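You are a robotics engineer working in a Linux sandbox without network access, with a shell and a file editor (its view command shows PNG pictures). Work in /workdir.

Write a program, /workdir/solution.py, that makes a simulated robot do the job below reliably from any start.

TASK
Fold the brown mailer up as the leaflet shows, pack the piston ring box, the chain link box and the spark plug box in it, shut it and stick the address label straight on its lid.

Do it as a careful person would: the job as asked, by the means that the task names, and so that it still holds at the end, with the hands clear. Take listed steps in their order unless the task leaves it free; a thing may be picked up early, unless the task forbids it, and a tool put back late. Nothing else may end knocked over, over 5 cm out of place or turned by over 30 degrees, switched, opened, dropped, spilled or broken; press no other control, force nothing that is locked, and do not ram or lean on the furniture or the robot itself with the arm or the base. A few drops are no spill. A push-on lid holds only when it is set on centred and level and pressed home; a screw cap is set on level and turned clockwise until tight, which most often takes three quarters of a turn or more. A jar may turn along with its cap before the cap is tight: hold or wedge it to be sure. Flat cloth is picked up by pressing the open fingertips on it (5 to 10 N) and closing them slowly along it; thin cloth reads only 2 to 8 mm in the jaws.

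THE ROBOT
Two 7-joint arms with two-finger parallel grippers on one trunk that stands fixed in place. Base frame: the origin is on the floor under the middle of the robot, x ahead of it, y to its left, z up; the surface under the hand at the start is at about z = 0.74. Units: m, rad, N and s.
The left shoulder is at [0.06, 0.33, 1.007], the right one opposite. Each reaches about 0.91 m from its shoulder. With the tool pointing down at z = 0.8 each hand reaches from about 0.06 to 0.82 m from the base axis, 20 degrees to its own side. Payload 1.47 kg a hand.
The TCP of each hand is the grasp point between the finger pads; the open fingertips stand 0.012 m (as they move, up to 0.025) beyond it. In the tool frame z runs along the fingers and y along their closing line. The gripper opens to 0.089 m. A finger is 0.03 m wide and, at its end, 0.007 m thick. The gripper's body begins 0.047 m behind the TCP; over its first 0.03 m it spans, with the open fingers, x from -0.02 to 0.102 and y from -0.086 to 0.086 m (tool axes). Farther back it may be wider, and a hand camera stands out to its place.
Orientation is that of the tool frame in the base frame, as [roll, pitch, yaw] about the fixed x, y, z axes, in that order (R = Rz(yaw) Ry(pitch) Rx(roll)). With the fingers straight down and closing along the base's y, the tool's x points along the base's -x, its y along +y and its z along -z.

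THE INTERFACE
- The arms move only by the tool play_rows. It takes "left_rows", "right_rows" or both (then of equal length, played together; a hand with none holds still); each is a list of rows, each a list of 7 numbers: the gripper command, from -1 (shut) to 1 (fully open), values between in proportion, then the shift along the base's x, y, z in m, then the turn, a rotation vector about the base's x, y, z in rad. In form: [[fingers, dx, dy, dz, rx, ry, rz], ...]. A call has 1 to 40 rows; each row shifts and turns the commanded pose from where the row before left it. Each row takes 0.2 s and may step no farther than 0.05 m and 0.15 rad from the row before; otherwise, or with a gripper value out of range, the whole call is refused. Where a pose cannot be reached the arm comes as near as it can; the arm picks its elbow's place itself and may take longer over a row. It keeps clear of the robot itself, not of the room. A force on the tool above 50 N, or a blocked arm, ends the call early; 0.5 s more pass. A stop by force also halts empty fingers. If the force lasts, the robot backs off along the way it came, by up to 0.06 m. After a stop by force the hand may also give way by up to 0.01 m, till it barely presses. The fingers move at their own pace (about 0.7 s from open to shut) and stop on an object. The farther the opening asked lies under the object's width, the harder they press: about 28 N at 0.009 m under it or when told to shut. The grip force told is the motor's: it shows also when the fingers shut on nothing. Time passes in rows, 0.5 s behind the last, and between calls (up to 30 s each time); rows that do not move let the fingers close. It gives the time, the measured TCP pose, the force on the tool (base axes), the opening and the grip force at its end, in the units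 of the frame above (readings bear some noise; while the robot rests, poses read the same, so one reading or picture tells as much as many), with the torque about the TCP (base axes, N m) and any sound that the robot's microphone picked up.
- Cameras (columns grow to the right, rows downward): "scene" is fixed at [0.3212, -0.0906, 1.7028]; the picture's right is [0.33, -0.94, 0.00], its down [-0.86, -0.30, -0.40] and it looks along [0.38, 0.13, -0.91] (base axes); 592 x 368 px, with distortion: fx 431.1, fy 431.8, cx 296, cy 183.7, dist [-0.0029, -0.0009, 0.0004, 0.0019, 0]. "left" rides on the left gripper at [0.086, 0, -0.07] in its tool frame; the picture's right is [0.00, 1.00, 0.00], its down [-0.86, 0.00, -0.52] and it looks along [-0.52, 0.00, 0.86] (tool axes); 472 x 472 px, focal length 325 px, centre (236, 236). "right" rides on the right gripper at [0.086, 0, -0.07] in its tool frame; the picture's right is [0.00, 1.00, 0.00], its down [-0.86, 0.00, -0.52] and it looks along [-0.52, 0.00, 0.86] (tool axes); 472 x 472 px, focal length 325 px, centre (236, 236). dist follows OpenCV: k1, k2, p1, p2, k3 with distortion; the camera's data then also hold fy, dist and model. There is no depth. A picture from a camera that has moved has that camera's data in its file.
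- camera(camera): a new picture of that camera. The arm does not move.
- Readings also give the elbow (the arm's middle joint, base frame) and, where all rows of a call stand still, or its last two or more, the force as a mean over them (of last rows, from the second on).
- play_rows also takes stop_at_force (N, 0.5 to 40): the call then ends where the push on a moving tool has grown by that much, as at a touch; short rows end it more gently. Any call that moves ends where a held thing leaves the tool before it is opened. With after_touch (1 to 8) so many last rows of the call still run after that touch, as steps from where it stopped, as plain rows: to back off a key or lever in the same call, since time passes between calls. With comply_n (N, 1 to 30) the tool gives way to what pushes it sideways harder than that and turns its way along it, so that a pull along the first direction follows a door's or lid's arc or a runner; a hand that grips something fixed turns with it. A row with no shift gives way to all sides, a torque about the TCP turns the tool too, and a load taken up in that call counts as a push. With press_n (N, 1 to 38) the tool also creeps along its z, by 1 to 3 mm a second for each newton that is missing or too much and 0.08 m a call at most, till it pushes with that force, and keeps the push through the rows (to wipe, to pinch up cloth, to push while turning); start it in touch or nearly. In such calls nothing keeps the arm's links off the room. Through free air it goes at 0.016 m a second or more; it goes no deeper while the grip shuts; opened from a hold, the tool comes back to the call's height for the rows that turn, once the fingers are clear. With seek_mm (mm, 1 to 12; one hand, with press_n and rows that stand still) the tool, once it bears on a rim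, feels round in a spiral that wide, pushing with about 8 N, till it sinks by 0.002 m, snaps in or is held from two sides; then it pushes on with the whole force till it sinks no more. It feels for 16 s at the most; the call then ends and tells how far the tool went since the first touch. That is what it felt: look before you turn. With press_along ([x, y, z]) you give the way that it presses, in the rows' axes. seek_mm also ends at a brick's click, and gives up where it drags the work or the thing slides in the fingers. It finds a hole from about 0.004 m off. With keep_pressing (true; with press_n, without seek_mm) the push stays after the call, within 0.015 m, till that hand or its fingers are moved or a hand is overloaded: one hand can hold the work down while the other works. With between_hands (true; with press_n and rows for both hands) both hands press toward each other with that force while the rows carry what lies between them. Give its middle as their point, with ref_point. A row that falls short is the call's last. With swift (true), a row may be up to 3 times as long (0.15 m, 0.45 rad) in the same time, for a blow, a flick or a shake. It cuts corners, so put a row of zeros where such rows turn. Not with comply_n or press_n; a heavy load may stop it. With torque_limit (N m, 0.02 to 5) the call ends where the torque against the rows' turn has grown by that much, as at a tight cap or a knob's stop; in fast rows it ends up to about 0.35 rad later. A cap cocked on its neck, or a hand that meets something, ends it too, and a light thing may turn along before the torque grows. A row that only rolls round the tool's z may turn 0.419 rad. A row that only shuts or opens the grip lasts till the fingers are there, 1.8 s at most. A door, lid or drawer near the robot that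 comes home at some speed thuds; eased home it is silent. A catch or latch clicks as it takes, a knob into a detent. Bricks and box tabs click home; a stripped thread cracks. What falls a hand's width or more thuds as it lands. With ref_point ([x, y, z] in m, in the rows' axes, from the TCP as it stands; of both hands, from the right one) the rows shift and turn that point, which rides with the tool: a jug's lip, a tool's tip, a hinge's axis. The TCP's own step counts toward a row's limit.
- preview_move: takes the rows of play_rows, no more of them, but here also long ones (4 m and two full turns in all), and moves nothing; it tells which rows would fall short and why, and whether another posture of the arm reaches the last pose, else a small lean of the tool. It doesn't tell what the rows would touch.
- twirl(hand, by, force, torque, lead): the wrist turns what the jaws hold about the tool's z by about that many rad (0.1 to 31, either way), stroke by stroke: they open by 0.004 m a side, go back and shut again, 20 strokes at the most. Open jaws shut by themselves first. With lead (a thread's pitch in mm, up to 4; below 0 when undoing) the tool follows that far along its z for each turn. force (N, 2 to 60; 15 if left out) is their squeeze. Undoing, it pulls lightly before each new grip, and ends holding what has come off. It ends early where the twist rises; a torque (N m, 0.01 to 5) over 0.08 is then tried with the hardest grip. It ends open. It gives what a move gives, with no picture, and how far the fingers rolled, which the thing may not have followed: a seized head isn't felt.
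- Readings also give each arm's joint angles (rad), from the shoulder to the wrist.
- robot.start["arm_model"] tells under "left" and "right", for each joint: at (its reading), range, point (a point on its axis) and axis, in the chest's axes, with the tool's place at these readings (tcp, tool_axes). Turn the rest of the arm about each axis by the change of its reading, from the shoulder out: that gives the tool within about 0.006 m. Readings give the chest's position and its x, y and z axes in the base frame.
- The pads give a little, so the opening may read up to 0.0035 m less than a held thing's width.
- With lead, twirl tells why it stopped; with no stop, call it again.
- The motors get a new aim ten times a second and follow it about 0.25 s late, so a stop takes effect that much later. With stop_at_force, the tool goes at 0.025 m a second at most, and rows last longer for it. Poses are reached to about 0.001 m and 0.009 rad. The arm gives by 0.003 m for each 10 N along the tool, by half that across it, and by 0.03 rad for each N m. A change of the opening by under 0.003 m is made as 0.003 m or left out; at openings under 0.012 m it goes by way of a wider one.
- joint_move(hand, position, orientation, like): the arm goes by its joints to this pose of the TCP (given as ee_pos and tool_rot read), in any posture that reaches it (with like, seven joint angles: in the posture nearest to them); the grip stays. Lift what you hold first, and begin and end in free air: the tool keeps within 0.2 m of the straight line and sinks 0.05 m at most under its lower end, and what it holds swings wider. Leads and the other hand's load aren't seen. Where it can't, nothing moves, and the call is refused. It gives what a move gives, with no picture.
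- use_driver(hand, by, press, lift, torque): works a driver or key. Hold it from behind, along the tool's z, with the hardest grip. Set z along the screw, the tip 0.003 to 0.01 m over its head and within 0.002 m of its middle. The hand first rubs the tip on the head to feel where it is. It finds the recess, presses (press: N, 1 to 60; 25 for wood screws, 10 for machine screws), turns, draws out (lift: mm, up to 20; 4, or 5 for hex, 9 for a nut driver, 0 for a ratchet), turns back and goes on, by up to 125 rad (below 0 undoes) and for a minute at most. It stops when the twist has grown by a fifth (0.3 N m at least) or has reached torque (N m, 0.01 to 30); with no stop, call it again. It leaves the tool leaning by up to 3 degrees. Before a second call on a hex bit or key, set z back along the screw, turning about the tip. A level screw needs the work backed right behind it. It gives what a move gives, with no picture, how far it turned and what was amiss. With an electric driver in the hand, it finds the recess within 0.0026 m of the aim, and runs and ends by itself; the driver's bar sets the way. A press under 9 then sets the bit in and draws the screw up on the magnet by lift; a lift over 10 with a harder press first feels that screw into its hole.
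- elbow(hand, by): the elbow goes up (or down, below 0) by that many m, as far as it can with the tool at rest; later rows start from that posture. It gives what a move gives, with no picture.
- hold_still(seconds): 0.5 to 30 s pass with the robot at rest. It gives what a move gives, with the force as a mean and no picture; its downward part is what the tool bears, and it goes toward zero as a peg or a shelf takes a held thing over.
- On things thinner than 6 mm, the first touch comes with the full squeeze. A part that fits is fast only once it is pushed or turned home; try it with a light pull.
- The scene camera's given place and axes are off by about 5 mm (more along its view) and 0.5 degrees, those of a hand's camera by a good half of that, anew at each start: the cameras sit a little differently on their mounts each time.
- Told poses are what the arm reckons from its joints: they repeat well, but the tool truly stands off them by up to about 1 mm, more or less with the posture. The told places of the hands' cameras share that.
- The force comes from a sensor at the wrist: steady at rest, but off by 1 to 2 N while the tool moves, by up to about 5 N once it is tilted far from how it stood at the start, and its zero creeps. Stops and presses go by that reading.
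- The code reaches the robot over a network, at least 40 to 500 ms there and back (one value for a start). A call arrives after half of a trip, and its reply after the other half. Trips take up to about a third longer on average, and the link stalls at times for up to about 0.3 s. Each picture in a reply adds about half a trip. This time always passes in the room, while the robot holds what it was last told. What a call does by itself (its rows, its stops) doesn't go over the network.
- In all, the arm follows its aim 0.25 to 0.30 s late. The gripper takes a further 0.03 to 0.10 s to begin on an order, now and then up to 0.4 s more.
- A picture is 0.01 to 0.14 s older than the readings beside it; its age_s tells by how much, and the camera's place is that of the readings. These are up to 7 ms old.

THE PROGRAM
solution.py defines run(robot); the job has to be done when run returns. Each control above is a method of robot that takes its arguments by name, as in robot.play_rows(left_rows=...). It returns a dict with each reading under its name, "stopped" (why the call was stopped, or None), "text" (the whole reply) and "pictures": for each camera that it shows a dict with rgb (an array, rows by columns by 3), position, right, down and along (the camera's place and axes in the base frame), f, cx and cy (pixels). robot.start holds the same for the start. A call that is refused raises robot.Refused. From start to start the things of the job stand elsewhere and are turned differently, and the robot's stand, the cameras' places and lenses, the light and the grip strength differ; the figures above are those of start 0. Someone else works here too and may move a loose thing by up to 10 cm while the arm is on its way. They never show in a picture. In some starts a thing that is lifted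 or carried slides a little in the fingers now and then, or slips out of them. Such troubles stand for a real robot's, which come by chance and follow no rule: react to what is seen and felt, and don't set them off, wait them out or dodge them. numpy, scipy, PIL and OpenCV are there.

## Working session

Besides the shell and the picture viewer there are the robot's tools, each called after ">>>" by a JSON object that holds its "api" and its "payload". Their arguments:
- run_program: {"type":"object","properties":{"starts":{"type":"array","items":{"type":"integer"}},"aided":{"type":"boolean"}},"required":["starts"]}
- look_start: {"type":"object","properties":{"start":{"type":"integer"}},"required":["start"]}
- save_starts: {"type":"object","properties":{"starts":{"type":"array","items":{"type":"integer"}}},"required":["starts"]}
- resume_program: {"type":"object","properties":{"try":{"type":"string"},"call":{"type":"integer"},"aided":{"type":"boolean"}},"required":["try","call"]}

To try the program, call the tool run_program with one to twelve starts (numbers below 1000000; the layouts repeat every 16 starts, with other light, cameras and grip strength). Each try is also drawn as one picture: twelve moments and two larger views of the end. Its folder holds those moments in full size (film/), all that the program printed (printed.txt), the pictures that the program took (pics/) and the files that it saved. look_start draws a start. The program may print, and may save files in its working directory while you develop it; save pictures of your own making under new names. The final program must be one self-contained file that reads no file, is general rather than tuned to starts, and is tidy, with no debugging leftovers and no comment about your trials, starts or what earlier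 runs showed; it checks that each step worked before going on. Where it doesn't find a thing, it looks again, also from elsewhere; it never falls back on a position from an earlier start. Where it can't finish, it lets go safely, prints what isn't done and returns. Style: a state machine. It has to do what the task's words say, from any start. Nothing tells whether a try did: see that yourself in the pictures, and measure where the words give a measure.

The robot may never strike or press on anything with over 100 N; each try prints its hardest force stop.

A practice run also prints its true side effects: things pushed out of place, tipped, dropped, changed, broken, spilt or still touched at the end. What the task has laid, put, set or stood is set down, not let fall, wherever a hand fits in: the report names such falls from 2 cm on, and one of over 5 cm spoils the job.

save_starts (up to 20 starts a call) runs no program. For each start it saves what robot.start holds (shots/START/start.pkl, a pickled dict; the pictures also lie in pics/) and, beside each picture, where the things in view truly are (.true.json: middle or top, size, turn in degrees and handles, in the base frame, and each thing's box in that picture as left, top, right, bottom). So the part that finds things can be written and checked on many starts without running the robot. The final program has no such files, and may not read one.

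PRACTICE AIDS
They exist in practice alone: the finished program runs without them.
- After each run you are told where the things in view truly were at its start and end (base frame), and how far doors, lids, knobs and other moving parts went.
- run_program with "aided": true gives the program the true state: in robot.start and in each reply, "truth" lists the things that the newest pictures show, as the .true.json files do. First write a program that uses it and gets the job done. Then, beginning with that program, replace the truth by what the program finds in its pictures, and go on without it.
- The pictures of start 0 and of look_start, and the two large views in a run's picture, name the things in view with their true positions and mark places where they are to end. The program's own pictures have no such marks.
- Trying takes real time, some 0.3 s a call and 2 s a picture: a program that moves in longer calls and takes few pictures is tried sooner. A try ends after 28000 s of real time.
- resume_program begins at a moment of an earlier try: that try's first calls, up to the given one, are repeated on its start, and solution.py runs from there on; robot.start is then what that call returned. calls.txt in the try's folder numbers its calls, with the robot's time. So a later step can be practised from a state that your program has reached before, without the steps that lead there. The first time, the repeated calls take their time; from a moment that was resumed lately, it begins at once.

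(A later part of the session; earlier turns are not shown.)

```bash
cd /workdir && sed -n 1000,1450p solution.py
```

```text
                folds = scan_folds(views, place, self.folds, free if len(views) > 1 else self.loose)
            place, folds, sure = fit_mailer(views, place, folds, free)
            if sure:
                moved = apart(place, self.place)
                self.place = (place + self.place) / 2 if len(views) == 1 and moved < 3 else place
                self.folds, self.loose = folds, set()
                self.arms.work_at(self.place)
                return moved
        raise Trouble('the mailer is not seen as it should be')

    def review(self):
        """Takes both hands off the mailer and looks at it."""
        if self.holder:
            self.arms.ease_off([self.holder], 110)
            self.holder = None
        self.home()
        self.look()

    def astray(self):
        if 'folded' in self.done:
            return (abs(self.place - self.goal) > [60, 45, 15]).any() or self.place[1] < self.ground.edge + 60
        return (abs(self.place - self.goal) > [22, 20, 6]).any()

    def undisturbed(self):
        """Whether the hands' cameras, from where they are, show card and table where they should be."""
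        solids, views = placed(mailer_shape(self.folds), self.place), [self.view(hand) for hand in SIDES]
        return all(np.where(silhouette([view.project(solid) for solid in solids], view.kinds.shape),
                            view.mask('table'), view.mask('card')).mean() < 0.06 for view in views)

    def hold_down(self, hand, spot, force, sideways=(0, 0)):
        """One hand pins the mailer's floor down; the other one looks where it lies, before and after."""
        over, = mirrored(hand, [*spot[:2], 130, *spot[2:]])
        self.arms.go(hand, np.r_[self.arms.pose[hand][:5], over[5]], over, step=45, gap=0, still=1)
        require(self.look(-hand) < 6, 'the mailer was moved')
        self.holder = hand
        for _ in range(2):
            self.arms.press({hand: np.delete(over, 2)}, force, sideways)
            moved = self.look(-hand)
            if moved < 6:
                return
            require(moved < 15, 'the mailer was moved')
            self.arms.ease_off([hand], 15)
        raise Trouble('the mailer does not lie still')

    # Getting ready

    def survey(self):
        arms, flat = self.arms, mailer_shape({})
        self.place = self.find('mailer', 'card', flat, np.arange(-180, 180, 5), 6)
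        arms.work_at((0, 0, 0))
        views, middle = [], to_world(self.place, (0, 50))
        for hand in SIDES:
            spots = mirrored(hand, *[[hand * self.place[0], self.place[1], z, 0, 0, 0] for z in (200, 30)])
            arms.go(hand, spots[0], arms.pulled_in(hand, spots[1]), step=45, gap=0)
            require(arms.by(hand, 0, 0, -50, step=2.5, stop_at_force=4), 'the table is not felt')
            arms.note_table(hand, CARD)
            arms.by(hand, 0, 0, 240, step=45)
            for bearing, lean, out in ((0, 0, 70), (90, 25, 10), (270, 0, 70)):
                pose, = mirrored(hand, [0, 0, 270, -lean * cos(bearing), -lean * sin(bearing), bearing])
                pose[:2] = middle + out * np.array([cos(pose[5]), sin(pose[5])])
                arms.go(hand, pose, step=45, still=1)
                views.append(self.view(hand))
            self.step_aside()
        views.append(self.view())
        places = np.array([search(view, 'card', flat, self.place, 60, self.place[2] + np.arange(-8, 9, 2), 4)[0]
                           for view in views])
        require(norm(places[-1] - self.place) < 12, 'the mailer was moved while it was being measured')
        self.place, met = calibrate(views, np.median(places, 0))
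        require(met > 0.7, 'the pictures of the mailer do not agree')
        for name in BOXES:
            self.find_box(name)
        self.find_label()
        things = [solid for name, place in self.boxes.items() for solid in placed(block(BOXES[name][1]), place)]
        self.ground = Ground(views, things + placed(flat, self.place), self.label)
        self.goal = working_place(self.ground)
        return 'clear_table'

    def swept(self):
        """A map of the distance from all that the flat mailer passes over, and that the fingertips work in."""
        if 'folded' in self.done:
            return self.ground.distances(placed([prism(rectangle(-190, 190, -300, 190), 0, 1)], self.place))
        stops = [self.place, *slide_route(self.ground, self.place, self.goal)]
        places = np.vstack([np.linspace(start, end, 12) for start, end in zip(stops, stops[1:])])
        work = [prism(rectangle(-255, 255, -25, 25), 0, 1), prism(rectangle(-190, 190, -115, 190), 0, 1),
                prism(rectangle(-120, 0, 0, 250), 0, 1)]
        return self.ground.distances([solid for place in places for solid in placed(mailer_shape({}), place)]
                                     + placed(work, self.goal))

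    def in_the_way(self):
        swept = self.swept()
        return [name for name, place in self.boxes.items()
                if self.ground.room(placed(block(BOXES[name][1]), place)[0], swept).min() < 12]

    def clear_table(self):
        """Parks the boxes that lie where the mailer or the fingertips have to go, one at a time."""
        names = self.in_the_way()
        if names:
            self.pick(names[0], 0)
            self.park()
            return 'clear_table'
        if 'front_wall' not in self.done:
            return 'square_up'
        self.review()
        return self.next_step()

    def square_up(self):
        """Drags the mailer to its working place with a fingertip of each hand."""
        arms = self.arms
        for stroke in range(10):
            self.review()
            if (abs(self.place - self.goal) < [10, 8, 2.5]).all():
                return self.next_step()
            way = slide_route(self.ground, self.place, self.goal)[0] - self.place
            way /= np.ceil(max(abs(way[2]) / 45, norm(way[:2]) / 200))
            spots = drag_spots(self.ground, self.folds, self.place, self.place + way)
            bearings = {hand: 90 - 90 * hand - way[2] / 2 for hand in SIDES}
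            arms.work_at((0, 0, 0))
            tips = {hand: to_world(self.place, spot) for hand, spot in spots.items()}
            arms.play({hand: [[*tips[hand], 130, 0, 0, bearings[hand]]] for hand in SIDES}, gap=0)
            arms.press({hand: [*tips[hand], 0, 0, bearings[hand]] for hand in SIDES}, 14)
            require(self.undisturbed(), 'the mailer was moved')
            places = np.linspace(self.place, self.place + way, 7)[1:]
            arms.play({hand: [arms.pose[hand] + np.r_[to_world(place, spots[hand]) - tips[hand], 0, 0, 0,
                                                      place[2] - self.place[2]] for place in places]
                       for hand in SIDES}, step=5)
            arms.ease_off(SIDES, 30)
            self.place = self.place + 0.9 * way
        raise Trouble('the mailer does not come to lie square')

    # Carrying boxes

    def grips(self, name, place, detour):
        """Ways for the left hand to hold a box at this place, as (cost, pose, width), in the world frame.

        detour is the cost of a grip from which the box cannot go straight into the mailer.
        """
        size, others, tall, ways = BOXES[name][1], self.others(name), self.tall(), []
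        heading = self.arms.heading(LEFT, place)
        for quarter, lean in product(range(4), (0, 8, -8, 16, -16, 24, -24)):
            width, bearing = size[1 - quarter % 2], heading + wrap(place[2] + 90 * quarter - heading)
            pose = np.r_[place[:2], 40, lean * cos(bearing), lean * sin(bearing), bearing]
            if self.arms.spare_reach(LEFT, pose) < 0:
                continue
            pose[2] = 3.5 + 12 * sin(abs(lean))
            pose[:3] += drawn_back(width) * tool_axes(pose)[:, 2]
            spread, hand = min(width + 20, WIDE_OPEN) / 2, (*place[:2], bearing)
            fingers = to_world(hand, list(product((-15, 0, 15), (-spread - 10, -spread, spread, spread + 10))))
            body = to_world(hand, np.add([(0, -80), (0, 80), (-50, 0), (70, 0), (105, 0)], (90 * sin(lean), 0)))
            cost = (5 * shortfall(np.minimum(self.ground.room(fingers), self.ground.room(fingers, others)), 6)
                    + 0.5 * shortfall(self.ground.room(body), 20) + shortfall(self.ground.room(body, tall), 15)
                    + 3 * max(abs(bearing - heading) - 160, 0) + abs(lean) + 0.1 * width
                    + detour * (lean != 0 or width != PACKING[name][1]))
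            ways.append((cost, pose, width))
        return sorted(ways, key=lambda way: way[0])

    def tall(self):
        """A map of the distance from the mailer once it stands up."""
        standing = [prism(rectangle(-93, 93, -56, 56), 0, 1), prism(rectangle(-135, 135, 56, 150), 0, 1)]
        return self.ground.distances(placed(standing, self.place if self.folds else (0, 2000, 0)))

    def others(self, name):
        """A map of the distance from the other boxes."""
        return self.ground.distances([solid for other, place in self.boxes.items() if other != name
                                      for solid in placed(block(BOXES[other][1]), place)])

    def pick(self, name, detour):
        """Takes a box with the left hand, and notes how the hand stands to it."""
        arms, (colour, size) = self.arms, BOXES[name]
        for attempt in range(5):
            arms.work_at((0, 0, 0))
            ways = self.grips(name, self.boxes[name], detour)
            require(ways, f'the {name} is out of reach')
            _, pose, width = ways[0]
            over = np.r_[pose[:2], CARRY + 30 * attempt, pose[3:]]
            high = 250 if norm(arms.pose[LEFT][:2] - over[:2]) > 60 else over[2]
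            arms.go(LEFT, at_height(arms.pose[LEFT], high), at_height(over, high), over, step=45, still=1,
                    gap=min(width + 20, WIDE_OPEN))
            place = self.see(LEFT, colour, block(size), self.boxes[name], 130, ['table', 'card'], size[2] / 2)
            if place is None:
                self.find_box(name)
                continue
            place[2] = self.boxes[name][2] + wrap(place[2] - self.boxes[name][2], 90 if size[0] == size[1] else 180)
            moved, self.boxes[name] = norm(place[:2] - self.boxes[name][:2]), place
            _, pose, width = min(self.grips(name, place, detour) or [(0, pose, width)],
                                 key=lambda way: way[0] + abs(way[1][5] - over[5]))
            if moved > 25:
                continue
            arms.go(LEFT, at_height(pose, CARRY), at_height(pose, 40), gap=min(width + 20, WIDE_OPEN), still=1)
            blocked = arms.go(LEFT, pose, step=5, stop_at_force=8)
            if not blocked and abs(arms.grip(LEFT, width - 9) - width) < 4:
                arms.go(LEFT, at_height(pose, 40), step=12, still=1)
                if abs(arms.opening(LEFT) - width) < 4:
                    self.carried = name, width, moved_pose(pose, np.zeros(3), place)
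                    return
            arms.grip(LEFT, min(width + 20, WIDE_OPEN))
            arms.go(LEFT, over, step=20)
        raise Trouble(f'the {name} cannot be picked up')

    def still_carried(self):
        if self.carried and abs(self.arms.opening(LEFT) - self.carried[1]) > 4:
            self.carried = None
        return self.carried is not None

    def set_down(self, pose):
        """Lowers the carried box to the pose, by touch, and lets go."""
        arms = self.arms
        require(self.still_carried(), 'a box has slipped out of the jaws')
        if not arms.go(LEFT, at_height(pose, pose[2] + 4), step=5, stop_at_force=5):
            arms.by(LEFT, 0, 0, -6, step=1.5, stop_at_force=3)
        require(arms.pose[LEFT][2] < pose[2] + 24, 'the box has met something on its way down')
        arms.grip(LEFT, self.carried[1] + 5.5)
        self.carried = None
        arms.by(LEFT, 0, 0, 28, step=10)

    def park(self):
        """Sets the carried box down on a spot that is out of the way and from where it can be packed."""
        arms, ground, (name, _, grip) = self.arms, self.ground, self.carried
        arms.work_at((0, 0, 0))
        places = np.vstack([grid(np.arange(-450, -100, 10), np.arange(ground.edge + 50, 780, 10), bearing - grip[5])
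                            .reshape(-1, 3) for bearing in (-45, 0, 45, 90, 135, 180)])
        spots = at_places(places, block(BOXES[name][1])[0])
        cost = (5 * shortfall(ground.room(spots, self.swept()), 20) + 2 * shortfall(ground.room(spots), 35)
                + 3 * shortfall(ground.room(spots, self.others(name)), 38)
                + 0.05 * norm(places[:, :2] - self.boxes[name][:2])
                + 3 * np.maximum(norm(places[:, :2] - SHOULDER[LEFT]) - 690, 0)
                + 0.02 * abs(places[:, 2] + grip[5] - arms.pose[LEFT][5]))
        place = places[min(np.argsort(cost)[:60], key=lambda index: cost[index] + min(
            [way[0] for way in self.grips(name, places[index], 400)] + [500]))]
        pose, height = moved_pose(grip, place), max(arms.pose[LEFT][2], 45)
        arms.go(LEFT, *[arms.pulled_in(LEFT, at_height(stop, height)) for stop in (arms.pose[LEFT], pose)],
                step=25, still=1)
        self.boxes[name] = place
        self.set_down(pose)
        arms.go(LEFT, at_height(pose, CARRY))

    # Folding

    def front_wall(self):
        arms = self.arms

        def at(y, z):
            return [40, y - 15, z, 0, 0, 270]

        self.hold_down(LEFT, (-20, 36, 25, 10, 0), 32, (0, 5))
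        rest = max(self.folds.get('front', 0), 0)
        self.expect({'front': 87, ('front ear', LEFT): -15, ('front ear', RIGHT): -15})
        arms.go(RIGHT, [175, -100, 200, 0, 0, 270], at(-124, 90), step=45)
        if rest < 18:
            reached = arms.pry(RIGHT, (40, -116), (0, 1), 270, 62, 13, (rest, rest + 10, rest + 22, 44, 60))
            arms.go(RIGHT, at(-124, arms.pose[RIGHT][2]), step=15)
            require(reached >= 44, 'the front wall has slipped off the fingertip')
        arms.go(RIGHT, at(-124, 1), step=12)
        arms.go(RIGHT, at(-106, 1), at(-101, 12), at(-91, 24), at(-58, 30), at(-25, 38), at(-18, 30), at(-15, 21),
                step=7)
        arms.wait(10)
        arms.go(RIGHT, at(-30, 38), at(-75, 40), at(-75, 90), [120, -75, 120, 0, 0, 270], step=20)
        self.review()
        require(self.folds['front'] > 78, 'the front wall does not stand')
        self.done.add('front_wall')
        return self.next_step()

    def flap_end(self):
        """The angle and the distance at which the tuck flap's end stands from the back wall's crease."""
        angles = np.cumsum([self.folds.get(name, 0) for name in ('back', 'lid', 'tuck')])
        y, z = np.array([cos(angles), sin(angles)]) @ [63.2, 104.4, 56.1]
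        return max(np.degrees(np.arctan2(z, y)), 0), np.hypot(y, z)

    def back_wall(self):
        """Lifts the lid by a wing till the finger can get at the tuck flap's end, and swings the wall up by that."""
        arms = self.arms

        def left(*poses):
            return [arms.leaned_in(LEFT, pose) for pose in mirrored(LEFT, *poses)]

        def behind_flap(angle, depth, lean, off=0):
            return [35, 69 + off + 223 * cos(angle) + 1.5 * sin(angle), 1.5 + 223 * sin(angle) - depth, lean, 0, 90]

        def behind_wall(radius, angle, lean=35):
            return [30, 54 + radius * cos(angle) + 1.5 * sin(angle) + 4.8 * cos(lean),
                    1.5 + radius * sin(angle) - 1.5 * cos(angle) - 4.8 * sin(lean), 0, lean, 0]

        def let_go_and_look(*shift):
            arms.by(LEFT, *shift, step=10)
            self.home(LEFT)
            self.look(LEFT)
            return 'back_wall'

        if self.holder is None:
            self.hold_down(RIGHT, (0, -20, 0, -18, 270), 24)
        angle, radius = self.flap_end()
        if angle < 7:
            self.expect({'back': 10, 'lid': 0})
            arms.go(LEFT, *left([150, 150, 150, 0, 0, 70], [103, 232, 70, 0, 0, 70]), step=45)
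            arms.pry(LEFT, (-93, 210), (0.345, -0.939), 110, 157, 5.7, (angle, 20, 38, 56), (0, -1), -22)
            return let_go_and_look(-60, 10, 10)
        self.expect({'back': 88, 'lid': -30, 'tuck': 0, ('back ear', LEFT): -30, ('back ear', RIGHT): -30})
        arms.go(LEFT, *left([150, 200, 230, 10, 0, 90], behind_flap(angle, -40, 15, 15)), step=45)
        if angle >= 36:
            arms.go(LEFT, *left(behind_flap(angle, 40, 10, 15)), step=15)
        elif arms.pry(LEFT, (-35, 54 + radius), (0, -1), 90, radius, 4, np.linspace(angle, 42, 5), tilt=-13) < 42:
            self.expect({'back': 15, 'lid': 0, ('back ear', LEFT): 0, ('back ear', RIGHT): 0})
            return let_go_and_look(0, 15, 40)
        sweep = [behind_flap(*stop) for stop in ((55, 50, 5), (70, 60, 0), (88, 62, 0)) if stop[0] > angle]
        arms.go(LEFT, *left(*sweep, [30, 50, 130, 0, 15, 70], [30, 52, 85, 0, 30, 30], behind_wall(52, 97)), step=14)
        for angles in ((107, 117, 127, 137, 143, 146), (149,), (152,)):
            arms.track(LEFT, *left(*[behind_wall(52, angle) for angle in angles]))
            arms.wait(4)
        release = [behind_wall(*stop) for stop in ((52, 135), (52, 110), (50, 90, 40), (50, 70, 45))]
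        arms.go(LEFT, *left(*release), step=6)
        arms.go(LEFT, *left([150, 130, 90, 20, 40, 0], [200, 100, 130, 10, 10, 0]), step=15)
        self.review()
        require(self.folds['back'] > 75, 'the back wall does not stand')
        self.done.add('back_wall')
        return self.next_step()

    def hold_for_side(self):
        if self.holder is None:
            self.hold_down(-self.side, (35, -3, 8, 0, 0), 28)

    def right_walls(self):
        """Draws the front and the back wall upright by the tops of their ears, which else prop the side wall open."""
        for way in (-1, 1):
            over, *stroke = mirrored(self.side, *[[88, way * y, z, 15, 0, 180]
                                                  for y, z in ((47, 82), (47, 60), (28, 59), (26, 80))])
            self.arms.go(self.side, over, step=25)
            self.arms.go(self.side, *stroke, step=4)

    def ears(self):
        arms, side = self.arms, self.side

        def go(*poses, **options):
            arms.go(side, *mirrored(side, *poses), **options)

        self.hold_for_side()
        self.expect({('front ear', side): 90, ('back ear', side): 90})
        go([230, 10, 200, 0, 0, 180], [210, 96, 100, 40, 0, 180], step=40)
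        go([175, 100, 50, 45, 0, 180], [127, 100, 16, 46, 3, 180], step=20)
        go([134, 78, 16, 45, 6, 180], [138, 58, 16, 43, 8, 180], [134, 38, 15, 35, 8, 200], [124, 22, 14, 27, 4, 225],
           [102, 20, 13, 22, 0, 250], step=8)
        go([84, 20, 12, 20, -4, 262], [66, 20, 12, 15, -8, 262], [61, 23, 12, 15, -8, 262], step=6)
        arms.wait(8)
        go([68, 14, 12, 15, -8, 262], [84, 6, 12, 18, -4, 262], [110, 0, 14, 18, 0, 262], [135, -10, 18, 15, 0, 262],
           step=10)
        go([170, -30, 25, 12, 0, 262], [170, -98, 25, 12, 0, 262], [126, -98, 13, 12, 0, 262], step=20)
        go([126, -60, 13, 12, 0, 262], [124, -35, 13, 14, 0, 262], [118, -22, 13, 16, 0, 262],
           [100, -20, 13, 18, 0, 262], step=8)
        go([84, -20, 12, 16, 4, 262], [66, -20, 12, 14, 8, 262], [61, -23, 12, 12, 8, 262], step=6)
        arms.wait(8)
        go([68, -16, 12, 12, 6, 262], [84, -14, 12, 14, 2, 262], [110, -14, 14, 15, 0, 262], [135, -10, 20, 15, 0, 262],
           step=10)
        go([150, -10, 90, 15, 0, 262], [130, -10, 100, 15, 0, 180], step=25)
        self.right_walls()
        self.home(side)
        self.look(side)
        require(min(self.folds[name, side] for name in ('front ear', 'back ear')) > 65, 'an ear stands out')
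        self.done.add(('ears', side))
        return self.next_step()

    def side_wall(self):
        """Creases the inner wall, then lifts the outer one."""
        arms, side = self.arms, self.side

        def push(*spots, step):
            arms.go(side, *mirrored(side, *[[x + 15, 0, z, lean, 0, 180] for x, z, lean in spots]), step=step)

        self.hold_for_side()
        rest, standing = (max(self.folds.get((name, side), 0), 0) for name in ('inner', 'outer'))
        self.expect({('outer', side): 55, ('rim', side): 5, ('inner', side): 85})
        arms.go(side, *mirrored(side, [220, 0, 200, 0, 0, 180], [245, 0, 90, 0, 0, 180]), step=45)
        if rest < 15:
            reached = arms.pry(side, (side * 221, 0), (-side, 0), 90 + 90 * side, 63, 7, (rest, 20, 38, 55))
            push((229, arms.pose[side][2], 0), step=15)
            require(reached >= 38, 'the inner wall has slipped off the fingertip')
        if rest < 60:
            push((229, 1, 0), step=15)
            push((211, 1, 0), (206, 12, 0), (196, 24, 0), (175, 35, 0), (150, 40, 5), (125, 40, 10), (108, 36, 12),
                 (100, 24, 10), (100, 14, 6), step=8)
            arms.wait(6)
            push((108, 36, 12), (150, 42, 10), (195, 42, 0), step=15)
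        if standing < 10:
            arms.pry(side, (side * 161, 0), (-side, 0), 90 + 90 * side, 70, 7, (0, 15, 30, 46))
            push((172, arms.pose[side][2], 0), step=10)
        arms.pry(side, (side * 161, 0), (-side, 0), 90 + 90 * side, 70, 6, (np.clip(standing, 16, 32), 36, 54))
        push((120, 40, 5), (105, 42, 10), (91, 40, 15), step=8)
        arms.wait(4)
        push((125, 45, 10), (170, 45, 0), (170, 110, 0), step=15)
        self.home(side)
        self.look(side)
        require(self.folds['outer', side] > 30, 'the side wall does not stand')
        self.done.add(('side_wall', side))
        return self.next_step()

    def lock_side(self):
        """Rolls the inner wall over the ears between the open jaws, and presses its tabs into the slots."""
        arms, side = self.arms, self.side

        def go(*poses, **options):
            arms.go(side, *mirrored(side, *poses), **options)

        def inner_finger_at(x, z, gap, lean):
            return [x + gap / 2 * cos(lean) - drawn_back(gap) * sin(lean), 0,
                    z - gap / 2 * sin(lean) - drawn_back(gap) * cos(lean), lean, 0, 270]

        def clicked():
            return arms.heard.count('click') >= self.clicks_before[side] + 2

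        self.clicks_before.setdefault(side, arms.heard.count('click'))
        roll = [(135, 112, 62, 25), (110, 92, 62, 25), (76, 78, 60, 25), (58, 70, 48, 25), (56, 58, 42, 18),
                (59, 44, 36, 10), (62, 30, 32, 2), (63, 20, 30, 0)]
        self.hold_for_side()
        self.expect({('outer', side): 90, ('rim', side): 88, ('inner', side): 92})
        go([200, 0, 200, 0, 0, 270], step=45)
        go(inner_finger_at(*roll[0]), gaps=[62], still=1)
        idle = arms.force(side)
        go(*[inner_finger_at(*spot) for spot in roll[1:]], gaps=[spot[2] for spot in roll[1:]], step=7)
        go([86, 0, 20, 0, 0, 270], gaps=[13], step=2)
        go([87.5, 0, 20, 0, 0, 270], gap=0, still=5)
        require(5 < arms.opening(side) < 14, 'the side wall is not between the jaws')
        go([87.5, 0, 20, 0, 0, 270], gap=13, still=1)
        go([88, 7, 24, 0, -15, 270], [88, 12, 23, 0, -28, 270], step=6, swing=5.5)
        for outward in (8, 11, 9):
            go([90, 12, 23, 0, -28, 270], gap=12.5, still=3)
            for force in (2, 8, 14, 20, 24, 28):
                last = clicked()
                miss = arms.force(side) - idle - [-side * outward, 0, force]
                arms.by(side, *np.clip(arms.give(side, arms.pose[side]) @ miss, -6, 6), step=3, still=2)
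                if last:
                    break
            arms.go(side, np.r_[arms.measured(side)[:3], arms.pose[side][3:]], step=4)
            if clicked():
                break
            go([88, 12, 23, 0, -28, 270], gap=0, step=4, still=4)
        arms.grip(side, 15)
        go([89, 12, 24, 0, -28, 270], step=5)
        go([88, 12, 30, 0, -28, 270], gap=24, step=5, still=2)
        go([88, 0, 90, 0, -10, 270], step=20)
        require(clicked(), 'the tabs have not clicked into the slots')
        self.done.add(('lock_side', side))
        self.settle({('outer', side): 90, ('rim', side): 88, ('inner', side): 92, ('front ear', side): 90,
                     ('back ear', side): 90})
        if ('lock_side', -side) in self.done:
            self.done.add('folded')
            self.settle({'front': 89, 'back': 89})
            self.goal[1] = max(self.goal[1], self.ground.edge + 78)
        self.review()
        return self.next_step()

    # Packing

    def next_box(self):
        return next(name for name in PACKING if name not in self.done)
```

```bash
cd /workdir && sed -n 1450,1883p solution.py
```

```text
        return next(name for name in PACKING if name not in self.done)

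    def is_inside(self, name):
        """Whether the hands' cameras, from their home spots, see the box in the mailer."""
        colour, size = BOXES[name]
        floor = to_world(self.place, grid(np.arange(-78, 79, 2), np.arange(-48, 49, 2), size[2]).reshape(-1, 3))
        return max(self.view(hand).share(floor, colour) for hand in SIDES) * 4 * len(floor) > 0.3 * size[0] * size[1]

    def tick_off(self, name):
        """Takes the left hand out of the mailer and makes sure that the box has stayed behind."""
        x, y = self.arms.pose[LEFT][:2]
        self.arms.go(LEFT, [x, y, CARRY, 0, 0, -90], [-200, -10, 130, 0, 0, -90], step=25)
        self.review()
        require(self.is_inside(name), f'the {name} is not in the mailer')
        self.done.add(name)
        self.boxes.pop(name)

    def pack(self):
        """Carries the next box in over the left wall; one that lies awkwardly is first put where it can be taken."""
        arms, name = self.arms, self.next_box()
        spot, width = PACKING[name]

        def at(x, clearance):
            return np.array([x, spot[1], grip[2] + clearance, 0, 0, -90])

        self.pick(name, 80 if ('parked', name) in self.done else 30)
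        _, held, grip = self.carried
        if held != width or norm(grip[3:5]) > 1:
            self.done.add(('parked', name))
            self.park()
            return 'pack'
        arms.work_at(self.place)
        start = arms.pose[LEFT]
        arms.go(LEFT, at_height(start, CARRY), step=20)
        require(self.still_carried(), 'a box has slipped out of the jaws')
        arms.go(LEFT, np.r_[min(start[0], -250), start[1], CARRY, start[3:]], at(-250, 79))
        self.home(RIGHT)
        self.look(RIGHT)
        require(not self.astray(), 'the mailer was moved')
        require(self.still_carried(), 'a box has slipped out of the jaws')
        arms.go(LEFT, at(-250, 79), at(width / 2 - 66, 79), step=20, still=1)
        arms.go(LEFT, at(width / 2 - 66, 42), at(spot[0], 36), step=12, still=1)
        self.set_down(at(spot[0], CARD))
        self.tick_off(name)
        return self.next_step()

    def look_inside(self, name):
        """The place of a box that lies flat in the mailer, with its turn from how it is to lie; or None."""
        (colour, size), width = BOXES[name], PACKING[name][1]
        self.arms.go(LEFT, [0, 10, 125, 0, 0, -90], gap=WIDE_OPEN, still=1)
        place = self.see(LEFT, colour, block(size, CARD), self.place, 70, ['card'], CARD + size[2] / 2)
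        if place is None:
            return None
        turn = wrap(place[2] - self.place[2] - 90 * (size[0] != width), 90 if size[0] == size[1] else 180)
        return np.r_[to_local(self.place, place[:2]), turn]

    def reseat(self):
        """Takes up a box that has slipped into the mailer and sets it on its spot, if the open hand fits round it."""
        arms, name = self.arms, self.next_box()
        spot, width = PACKING[name]
        for _ in range(3):
            place = self.look_inside(name)
            if place is None or abs(place[2]) > 30 or abs(place[0]) + width / 2 > 59:
                print(f'The {name} stays where it has fallen in the mailer.')
                break
            pose = np.r_[place[0], np.clip(place[1], -33, 22), CARD + 8 - drawn_back(width), 0, 0, place[2] - 90]
            arms.go(LEFT, at_height(pose, CARRY), gap=width + 8, still=2)
            if not arms.go(LEFT, pose, step=5, stop_at_force=5) and abs(arms.grip(LEFT, width - 9) - width) < 4:
                grip = moved_pose(pose - np.r_[CARD * UP, 0, 0, 0], np.zeros(3), place)
                self.carried, goal = (name, width, grip), moved_pose(at_height(grip, pose[2]), (*spot, 0))
                arms.go(LEFT, at_height(pose, pose[2] + 25), at_height(goal, pose[2] + 25), step=10, still=1)
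                self.set_down(goal)
                break
            arms.go(LEFT, at_height(pose, CARRY), gap=width + 8, step=10)
        self.tick_off(name)
        return self.next_step()

    # Shutting

    def lid_angle(self):
        """How far the lid leans over the mailer from upright."""
        return self.folds['back'] + self.folds['lid'] - 90

    def hold_front(self, hand):
        arms = self.arms
        arms.go(hand, *mirrored(hand, [140, -60, 170, 25, 0, 0], [70, -59, 110, 40, 0, 0]), gap=44, step=40)
        blocked = arms.go(hand, *mirrored(hand, [36, -59, 56, 40, 0, 0]), step=5, stop_at_force=8)
        blocked = blocked or arms.go(hand, *mirrored(hand, FRONT_GRIP), gaps=[20], step=5, stop_at_force=8)
        require(not blocked and arms.grip(hand, 0) > 1, 'the front wall is not between the jaws')
        require(self.look(-hand) < 8, 'the mailer was moved')

    def free_front(self, hand, height=80):
        way = [30, -56, height, 40, 0, 0], [30, -85, height + 10, 40, 0, 0], [130, -85, 130, 30, 0, 0]
        self.arms.grip(hand, 14)
        self.arms.go(hand, *mirrored(hand, *way), step=15)

    def shift_mailer(self):
        """Takes the mailer back to its working place by its front wall."""
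        hand = LEFT if ('outer', RIGHT) in self.folds and ('lock_side', RIGHT) not in self.done else RIGHT
        self.hold_front(hand)
        self.arms.work_at(self.goal)
        self.arms.go(hand, *mirrored(hand, FRONT_GRIP), step=6, swing=2, still=2)
        self.free_front(hand, 110)
        self.place = self.goal.copy()
        self.review()
        return self.next_step()

    def hold_lid(self, hand):
        """Takes the tuck flap from above, and stands the lid upright by it."""
        arms, angle = self.arms, self.lid_angle()

        def at(angle, y=0, z=0):
            return mirrored(hand, np.r_[on_lid(angle, 28 if hand == RIGHT else 15, 123.4, 0) + [0, y, z], 0, 0, 0])[0]

        self.expect({'lid': -8})
        arms.go(hand, *mirrored(hand, [130, 20, 250, 0, 0, 0]), at(angle, 0, 70), gap=WIDE_OPEN)
        arms.go(hand, at(angle, angle / 4, -4), step=20)
        arms.go(hand, at(angle / 3, 0, -9), at(0, 0, -4), gaps=[70, 30], step=10)
        arms.go(hand, at(0), gap=0, still=5)
        require(arms.opening(hand) > 1, 'the tuck flap is not between the jaws')

    def fold_wing(self):
        arms, side = self.arms, self.side

        def go(*poses, **options):
            arms.go(side, *mirrored(side, *poses), **options)

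        self.hold_front(side)
        self.hold_lid(-side)
        self.free_front(side)
        self.expect({('wing', side): 95})
        go([190, 20, 150, 35, -5, 0], [180, 85, 130, 35, -5, 0], wing_push(0, -5, 22), gap=0)
        go(*map(wing_push, (0, 30, 60, 90, 120, 140, 157), (-5, -8, -18, -28, -30, -30, -30)), step=7)
        arms.wait(8)
        go(wing_push(120, -30), wing_push(90, -30), wing_push(70, -30, 10), [190, 0, 140, 35, -15, 0], step=10)
        arms.by(-side, 0, 6, 0, gap=60, still=4)
        arms.by(-side, 0, 0, 62, step=20)
        self.review()
        require(self.folds['wing', side] > 85, 'a wing stands out')
        return self.next_step()

    def crease_flap(self):
        """Creases the tuck flap to less than a right angle, so that its spring will hold the lid shut."""
        arms = self.arms
        self.hold_front(LEFT)
        self.hold_lid(RIGHT)
        self.expect({'lid': -22, 'tuck': 53})
        arms.go(RIGHT, *[flap_grip(*stop) for stop in ((-12, 12), (-25, 35), (-35, 60), (-39, 85), (-40, 104))],
                step=10, swing=6.5, still=1)
        require(arms.opening(RIGHT) > 1, 'the tuck flap has slipped out of the jaws')
        self.done.add('flap creased')
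        arms.go(RIGHT, flap_grip(-37, 85), flap_grip(-30, 60), swing=6.5)
        arms.go(RIGHT, flap_grip(-28, 56), gap=40, still=3)
        arms.go(RIGHT, flap_grip(-28, 56, 70), step=20)
        return 'draw_lid'

    def draw_lid(self):
        """Draws the lid down by its flap and steers that in behind the front wall; the left hand backs the mailer."""
        arms, lid, flap = self.arms, self.lid_angle(), self.folds['tuck']

        def way(*stops):
            return [leading(max(angle, lid), bend, lean) for angle, bend, lean in stops if angle > lid - 12]

        if lid < -8 and arms.pose[LEFT][2] > FREE_AIR:
            self.hold_front(LEFT)
        self.expect({'lid': 60, 'tuck': 70})
        lean = np.interp(lid, (-5, 35), (0, -35))
        arms.go(RIGHT, leading(lid, flap, lean, 12) + [0, 0, 35, 0, 0, 0], gap=LEADING_GAP, swing=6.5)
        arms.go(RIGHT, leading(lid, flap, lean, 7), step=10)
        if lid < -8:
            arms.go(RIGHT, *way((-12, 62, 0), (-5, 82, 0)), step=6, still=1)
            self.free_front(LEFT)
        arms.go(LEFT, [-190, -60, 170, 0, 0, 180], [-190, 90, 170, 0, 0, 90], gap=WIDE_OPEN)
        arms.go(RIGHT, *way((10, 84, -12), (22, 84, -24), (35, 84, -35)), step=8, still=1)
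        arms.go(LEFT, [0, 95, 120, 0, 0, 90], [0, 80, 25, 0, 0, 90], [0, 71, 25, 0, 0, 90], step=20)
        arms.track(RIGHT, *way((40, 98, -35), (45, 110, -35), (55, 110, -35), (61, 110, -33), (66, 110, -30)), step=5)
        arms.go(RIGHT, pressing(70, LEADING_GAP, -24), step=4, still=1)
        arms.go(RIGHT, pressing(74, 60, -20), gaps=[60], step=4, still=1)
        arms.go(LEFT, [0, 95, 40, 0, 0, 90], [-190, 95, 120, 0, 0, 90])
        arms.go(RIGHT, pressing(77, 70, -5), pressing(80), gaps=[70, WIDE_OPEN], step=4, still=1)
        return 'press_lid'

    def press_lid(self):
        """Presses the lid home, feels that it gets there, and looks that it stays."""
        arms = self.arms
        if arms.pose[RIGHT][2] > FREE_AIR:
            arms.go(RIGHT, pressing(60) + [0, 0, 40, 0, 0, 0], pressing(60), gap=WIDE_OPEN, step=20)
        self.expect({'lid': 91, 'tuck': 88})
        for lid in (80, 88, 93, 96, 99):
            arms.go(RIGHT, pressing(lid), step=4, still=1)
            if arms.force(RIGHT)[2] > 15:
                break
        arms.wait(15)
        home = arms.measured(RIGHT)[2] < pressing(90)[2]
        arms.by(RIGHT, 0, 0, 30, step=3)
        require(home, 'the lid does not go home')
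        self.review()
        require(self.lid_angle() > SHUT, 'the lid does not stay shut')
        self.done.add('shut')
        self.settle({'lid': 91, 'tuck': 88, ('wing', LEFT): 95, ('wing', RIGHT): 95})
        self.goal[1] = max(self.goal[1], 520)
        return self.next_step()

    # Labelling

    def push_parcel(self):
        """Pushes the shut mailer, with both open fingertips against one wall, toward where the label can be laid on."""
        arms, way = self.arms, to_local(self.place, self.goal[:2])
        axis = int(abs(way[1]) > abs(way[0]) / 2)
        push = np.eye(2)[axis] * np.sign(way[axis])
        hand = LEFT if push[0] > 0 else RIGHT

        def fence(off, z):
            return [*-push * ((92.5, 55.5)[axis] + 15 + off), z, 0, 0, (90 - 90 * hand - 90 * push[1]) % 360]

        arms.go(hand, fence(8, 150), fence(8, 80), gap=(70, WIDE_OPEN)[axis])
        require(not arms.go(hand, fence(8, 10), step=5, stop_at_force=6), 'there is no room beside the mailer')
        arms.go(hand, fence(0, 10), step=4)
        self.place = np.r_[to_world(self.place, push * abs(way)), self.place[2] - np.clip(self.place[2], -12, 12)]
        arms.work_at(self.place)
        arms.go(hand, fence(0, 10), step=6, swing=2, still=1)
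        arms.go(hand, fence(10, 10), fence(10, 80), step=15)
        self.review()
        return self.next_step()

    def take_label(self):
        """Pinches the label's free edge at its right corner, and peels it off by rolling the hand.

        The hand leans over in the arm's own plane before it turns to the label, so that the wrist does not wind up.
        """
        arms, x, lean = self.arms, LABEL_GRIP[0], -66
        for attempt in range(4):
            arms.work_at(self.label)
            arms.go(RIGHT, [x, -50, 200, 0, -10, 0], gap=22, step=40, still=1)
            arms.straighten(RIGHT)
            place = self.see(RIGHT, 'white', block((*LABEL_SIZE, 0), FEEDER_HEIGHT), self.label, 120,
                             ['grey', 'dark', 'table'], FEEDER_HEIGHT)
            if place is None:
                self.find_label()
                continue
            moved, self.label = norm(place[:2] - self.label[:2]), np.r_[place[:2], wrap(place[2], 180)]
            if moved < 15:
                break
        else:
            raise Trouble('the label is not seen on its feeder')
        arms.work_at(self.label)
        grip = np.array([x, -16, FEEDER_HEIGHT + 2.7, 0, lean, 0])
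        spot = to_world(self.label, (x, -10))
        arms.go(RIGHT, moved_pose([0, 0, 170, 0, -60, 0], (*spot, arms.heading(RIGHT, spot) - 90), self.label),
                [x, -60, 140, 0, lean, 0], [x, -48, FEEDER_HEIGHT - 1, 0, lean, 0])
        arms.go(RIGHT, [x, -17, FEEDER_HEIGHT - 1, 0, lean, 0], step=8, still=1)
        arms.go(RIGHT, grip, gaps=[8], step=2)
        arms.grip(RIGHT, 0)

        def peeled(shift, lift, roll):
            return pose_of(grip[:3] + [shift, 0, lift], turned(0, -roll, 0) @ tool_axes(grip), 0)

        arms.go(RIGHT, peeled(0, 2.5, 3), peeled(-1, 10, 12), peeled(-4, 25, 30), step=2, swing=2.9)
        self.done.add('label taken')
        arms.go(RIGHT, peeled(-8, 50, 30), peeled(-8, 80, 20), peeled(-8, 90, 0), step=7)
        return 'lay_label'

    def lay_label(self):
        """Measures the label in the jaws, lays its far edge on the lid and lowers the rest."""
        arms, lean = self.arms, -55
        reach = LABEL_SIZE[1] / 2 - LABEL_GRIP[1]

        def laying(angle, above=0, slip=np.zeros(3)):
            tip = np.r_[LABEL_ON_LID, LID_TOP] + [LABEL_GRIP[0], LABEL_SIZE[1] / 2 - reach * cos(angle),
                                                  reach * sin(angle) + above]
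            axes = tool_axes([0, 0, 0, 0, lean, 0]) @ turned(0, slip[2], 0)
            return pose_of(tip - axes[:, [0, 2]] @ slip[:2], axes, 0)

        self.home(LEFT)
        self.look(LEFT)
        arms.go(RIGHT, laying(90 + lean, 70), laying(90 + lean, 30), step=25)
        hand, views = moved_pose(arms.measured(RIGHT), self.place), []
        for spot in ((-30, 40), (45, 40), (10, -5)):
            arms.go(LEFT, [*spot, 245, 0, 0, 180], gap=0, still=1)
            views.append(self.view(LEFT))
        slip, unsure, met = fit(views, lambda values: held_label(hand, values), np.zeros(5), [8, 8, 8, 5, 5], 'white',
                                ['card', 'table'], (24, 12, 6, 3))
        if met < 0.4 or unsure[:3].max() > 1.5:
            self.done.discard('label taken')
            raise Trouble('the label is not in the jaws')
        arms.go(LEFT, [-100, 10, 200, 0, 0, 180], still=1)
        require(self.look(LEFT) < 6, 'the mailer was moved')
        arms.go(RIGHT, laying(90 + lean, 3, slip), step=10)
        arms.go(RIGHT, *[laying(angle, 0, slip) for angle in (90 + lean, 25, 15, 7)], step=4, still=1)
        self.done.add('label laid')
        arms.go(LEFT, [0, 15, 100, -30, 0, 180], [0, 15, LID_TOP + 12, -30, 0, 180], step=15)
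        arms.go(LEFT, [0, 15, LID_TOP + 3, -30, 0, 180], step=3, still=3)
        arms.go(RIGHT, laying(7, 3, slip), gap=10, still=3)
        arms.by(RIGHT, 0, -30, 0, step=4)
        arms.go(RIGHT, [130, -48, 190, 0, lean, 0])
        arms.go(LEFT, [0, 15, 100, -30, 0, 180], step=10)
        self.home(LEFT)
        arms.swing_to(RIGHT, HOME)
        return 'smooth_label'

    def smooth_label(self):
        """Dabs the label down all over, from its far edge on, and looks how it lies."""
        arms = self.arms
        self.review()
        for y in (24, 0, -24):
            for x in (-30, 0, 30):
                over = np.r_[np.add(LABEL_ON_LID, (x, y)), LID_TOP + 22, 0, 0, 180]
                arms.go(LEFT, over, at_height(over, LID_TOP + 6), gap=0, step=25, still=1)
                arms.by(LEFT, 0, 0, -22, step=2.5, stop_at_force=6)
                arms.go(LEFT, over, step=8)
        self.expect({'lid': 91})
        self.review()
        arms.go(LEFT, [-10, 0, 170, 0, 0, 180], still=1)
        wanted = np.r_[to_world(self.place, LABEL_ON_LID), self.place[2]]
        label = self.see(LEFT, 'white', block((*LABEL_SIZE, 0), LID_TOP), wanted, 60, ['card'], LID_TOP)
        self.home()
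        require(label is not None, 'the label is not seen on the lid')
        if abs(wrap(label[2] - self.place[2], 180)) > 5:
            print('The label has come to lie crooked.')
        if self.lid_angle() < SHUT:
            print('The lid has come up again.')
        self.done.add('labelled')
        return None

    # Choosing the step, and getting over troubles

    def next_step(self):
        """The first step that is still to be done, going by the last look."""
        done = self.done
        if self.ground is None:
            return 'survey'
        if 'label laid' in done:
            return 'smooth_label'
        if 'label taken' in done:
            return 'lay_label'
        if 'shut' in done:
            return 'push_parcel' if (abs(self.place - self.goal) > [50, 25, 12]).any() else 'take_label'
        if 'flap creased' in done:
            return 'draw_lid' if self.lid_angle() < 58 else 'press_lid'
        if self.astray():
            return 'shift_mailer' if 'front_wall' in done else 'clear_table'
        for step in ('front_wall', 'back_wall'):
            if step not in done:
                return step
        for self.side in (RIGHT, LEFT):
            for step in ('ears', 'side_wall', 'lock_side'):
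                if (step, self.side) not in done:
                    return step
        if not done >= set(BOXES):
            return 'pack'
        for self.side in (RIGHT, LEFT):
            if self.folds.get(('wing', self.side), 0) < 85:
                return 'fold_wing'
        return 'crease_flap'

    def label_in_hand(self):
        return 'label taken' in self.done and 'label laid' not in self.done

    def back_off(self):
        """Takes the hands out of the work the way they went in; what they carry stays in their jaws."""
        arms = self.arms
        carrying = {LEFT: self.still_carried(), RIGHT: self.label_in_hand()}
        for hand in sorted(SIDES, key=lambda hand: hand == self.holder):
            pinching = arms.gap[hand] < 1 < arms.opening(hand) or (hand == RIGHT and 'label laid' in self.done)
            if pinching and not carrying[hand]:
                arms.grip(hand, 16)
            if hand in arms.pressing:
                with suppress(Trouble):
                    arms.ease_off([hand], 10)
            pose = arms.measured(hand)
            back = np.r_[pose[:3] - 40 * tool_axes(pose)[:, 2], pose[3:]]
            for stop in (back, lifted(back, 120 if hand == LEFT and self.carried else 230)) if pose[2] < 220 else ():
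                with suppress(Trouble):
                    arms.go(hand, stop, step=12)
            if arms.pose[hand][2] > 150:
                arms.straighten(hand)
        self.holder, arms.pressing = None, set()

    def unload(self):
        arms = self.arms
        if self.still_carried():
            self.park()
        if self.label_in_hand():
            arms.work_at(self.label)
            arms.go(RIGHT, *[[*LABEL_GRIP, FEEDER_HEIGHT + above, 0, -66, 0] for above in (90, 6)], step=15)
            arms.grip(RIGHT, 10)
            arms.by(RIGHT, 0, -40, 0, step=5)

    def recover(self):
        """Frees the hands and looks at everything anew."""
        self.back_off()
        if self.ground is None:
            return 'survey'
        if self.still_carried():
            self.arms.work_at(self.place)
            if abs(self.arms.pose[LEFT][0]) < 150 and abs(self.arms.pose[LEFT][1]) < 80:
                self.arms.go(LEFT, [-250, -10, 120, 0, 0, self.arms.pose[LEFT][5]])
            self.park()
        if self.label_in_hand():
            return 'lay_label'
        folded, self.loose = 'folded' in self.done, set(self.folds) - self.fixed
        for name in () if folded else BOXES:
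            self.find_box(name)
        self.review()
        if folded and self.boxes and self.is_inside(self.next_box()):
            return 'reseat'
        return 'clear_table' if not folded and self.in_the_way() else self.next_step()

    def give_up(self):
        """Puts down what the hands hold, takes them away and tells what is left undone."""
        for step in (self.back_off, self.unload, self.step_aside):
            try:
                step()
            except Trouble as trouble:
                print(f'{step.__name__}: {trouble}')
        steps = {'folded': 'folding the mailer', **{name: f'packing the {name}' for name in BOXES},
                 'shut': 'shutting the mailer', 'labelled': 'sticking the label on'}
        print('Not done:', ', '.join(words for step, words in steps.items() if step not in self.done))

    def run(self, state='survey'):
        visits = Counter()
        while state:
            visits[state] += 1
            if visits[state] > 10:
                return self.give_up()
            try:
                state = getattr(self, state)()
            except Trouble as trouble:
                print(f'{state}: {trouble}')
                state = 'recover'


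def run(robot):
    Job(robot).run()
```

```bash
cd /workdir && sed -i 's/for stroke in range(10):/for _ in range(10):/' src/f_job.py && sed -i 's/for attempt in range(4):/for _ in range(4):/' src/j_label.py && sed -i '1i\\' src/e_plan.py && cat src/[a-y]_*.py > solution.py && diff solution.py final_v1.py; python3 -m py_compile solution.py && cp solution.py final_v2.py; python3 -m pyflakes solution.py 2>/dev/null; grep -n -B3 "^# [A-Z][a-z]*\(:.*\)\?$\|^# The job" solution.py | head -50
```

```text
768d767
< 
1109c1108
<         for _ in range(10):
---
>         for stroke in range(10):
1682c1681
<         for _ in range(4):
---
>         for attempt in range(4):
75-    return BASE_TO_WORLD @ np.array(position) * 1000 - TABLE_HEIGHT * UP
76-
77-
78:# Shapes: every thing is a list of convex solids, each given by its corners.
--
157-    return np.split(corners, np.cumsum([len(solid) for solid in shape])[:-1])
158-
159-
160:# Vision
--
425-        return np.full(free.shape, 1000.0) if free.all() else self.signed_distance(free)
426-
427-
428:# Motion
--
766-        return angles[-1]
767-
768-
769:# Planning
--
836-    return {side: np.array(spots[index], float) for side, index in zip(SIDES, best)}
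837-
838-
839:# The job
```

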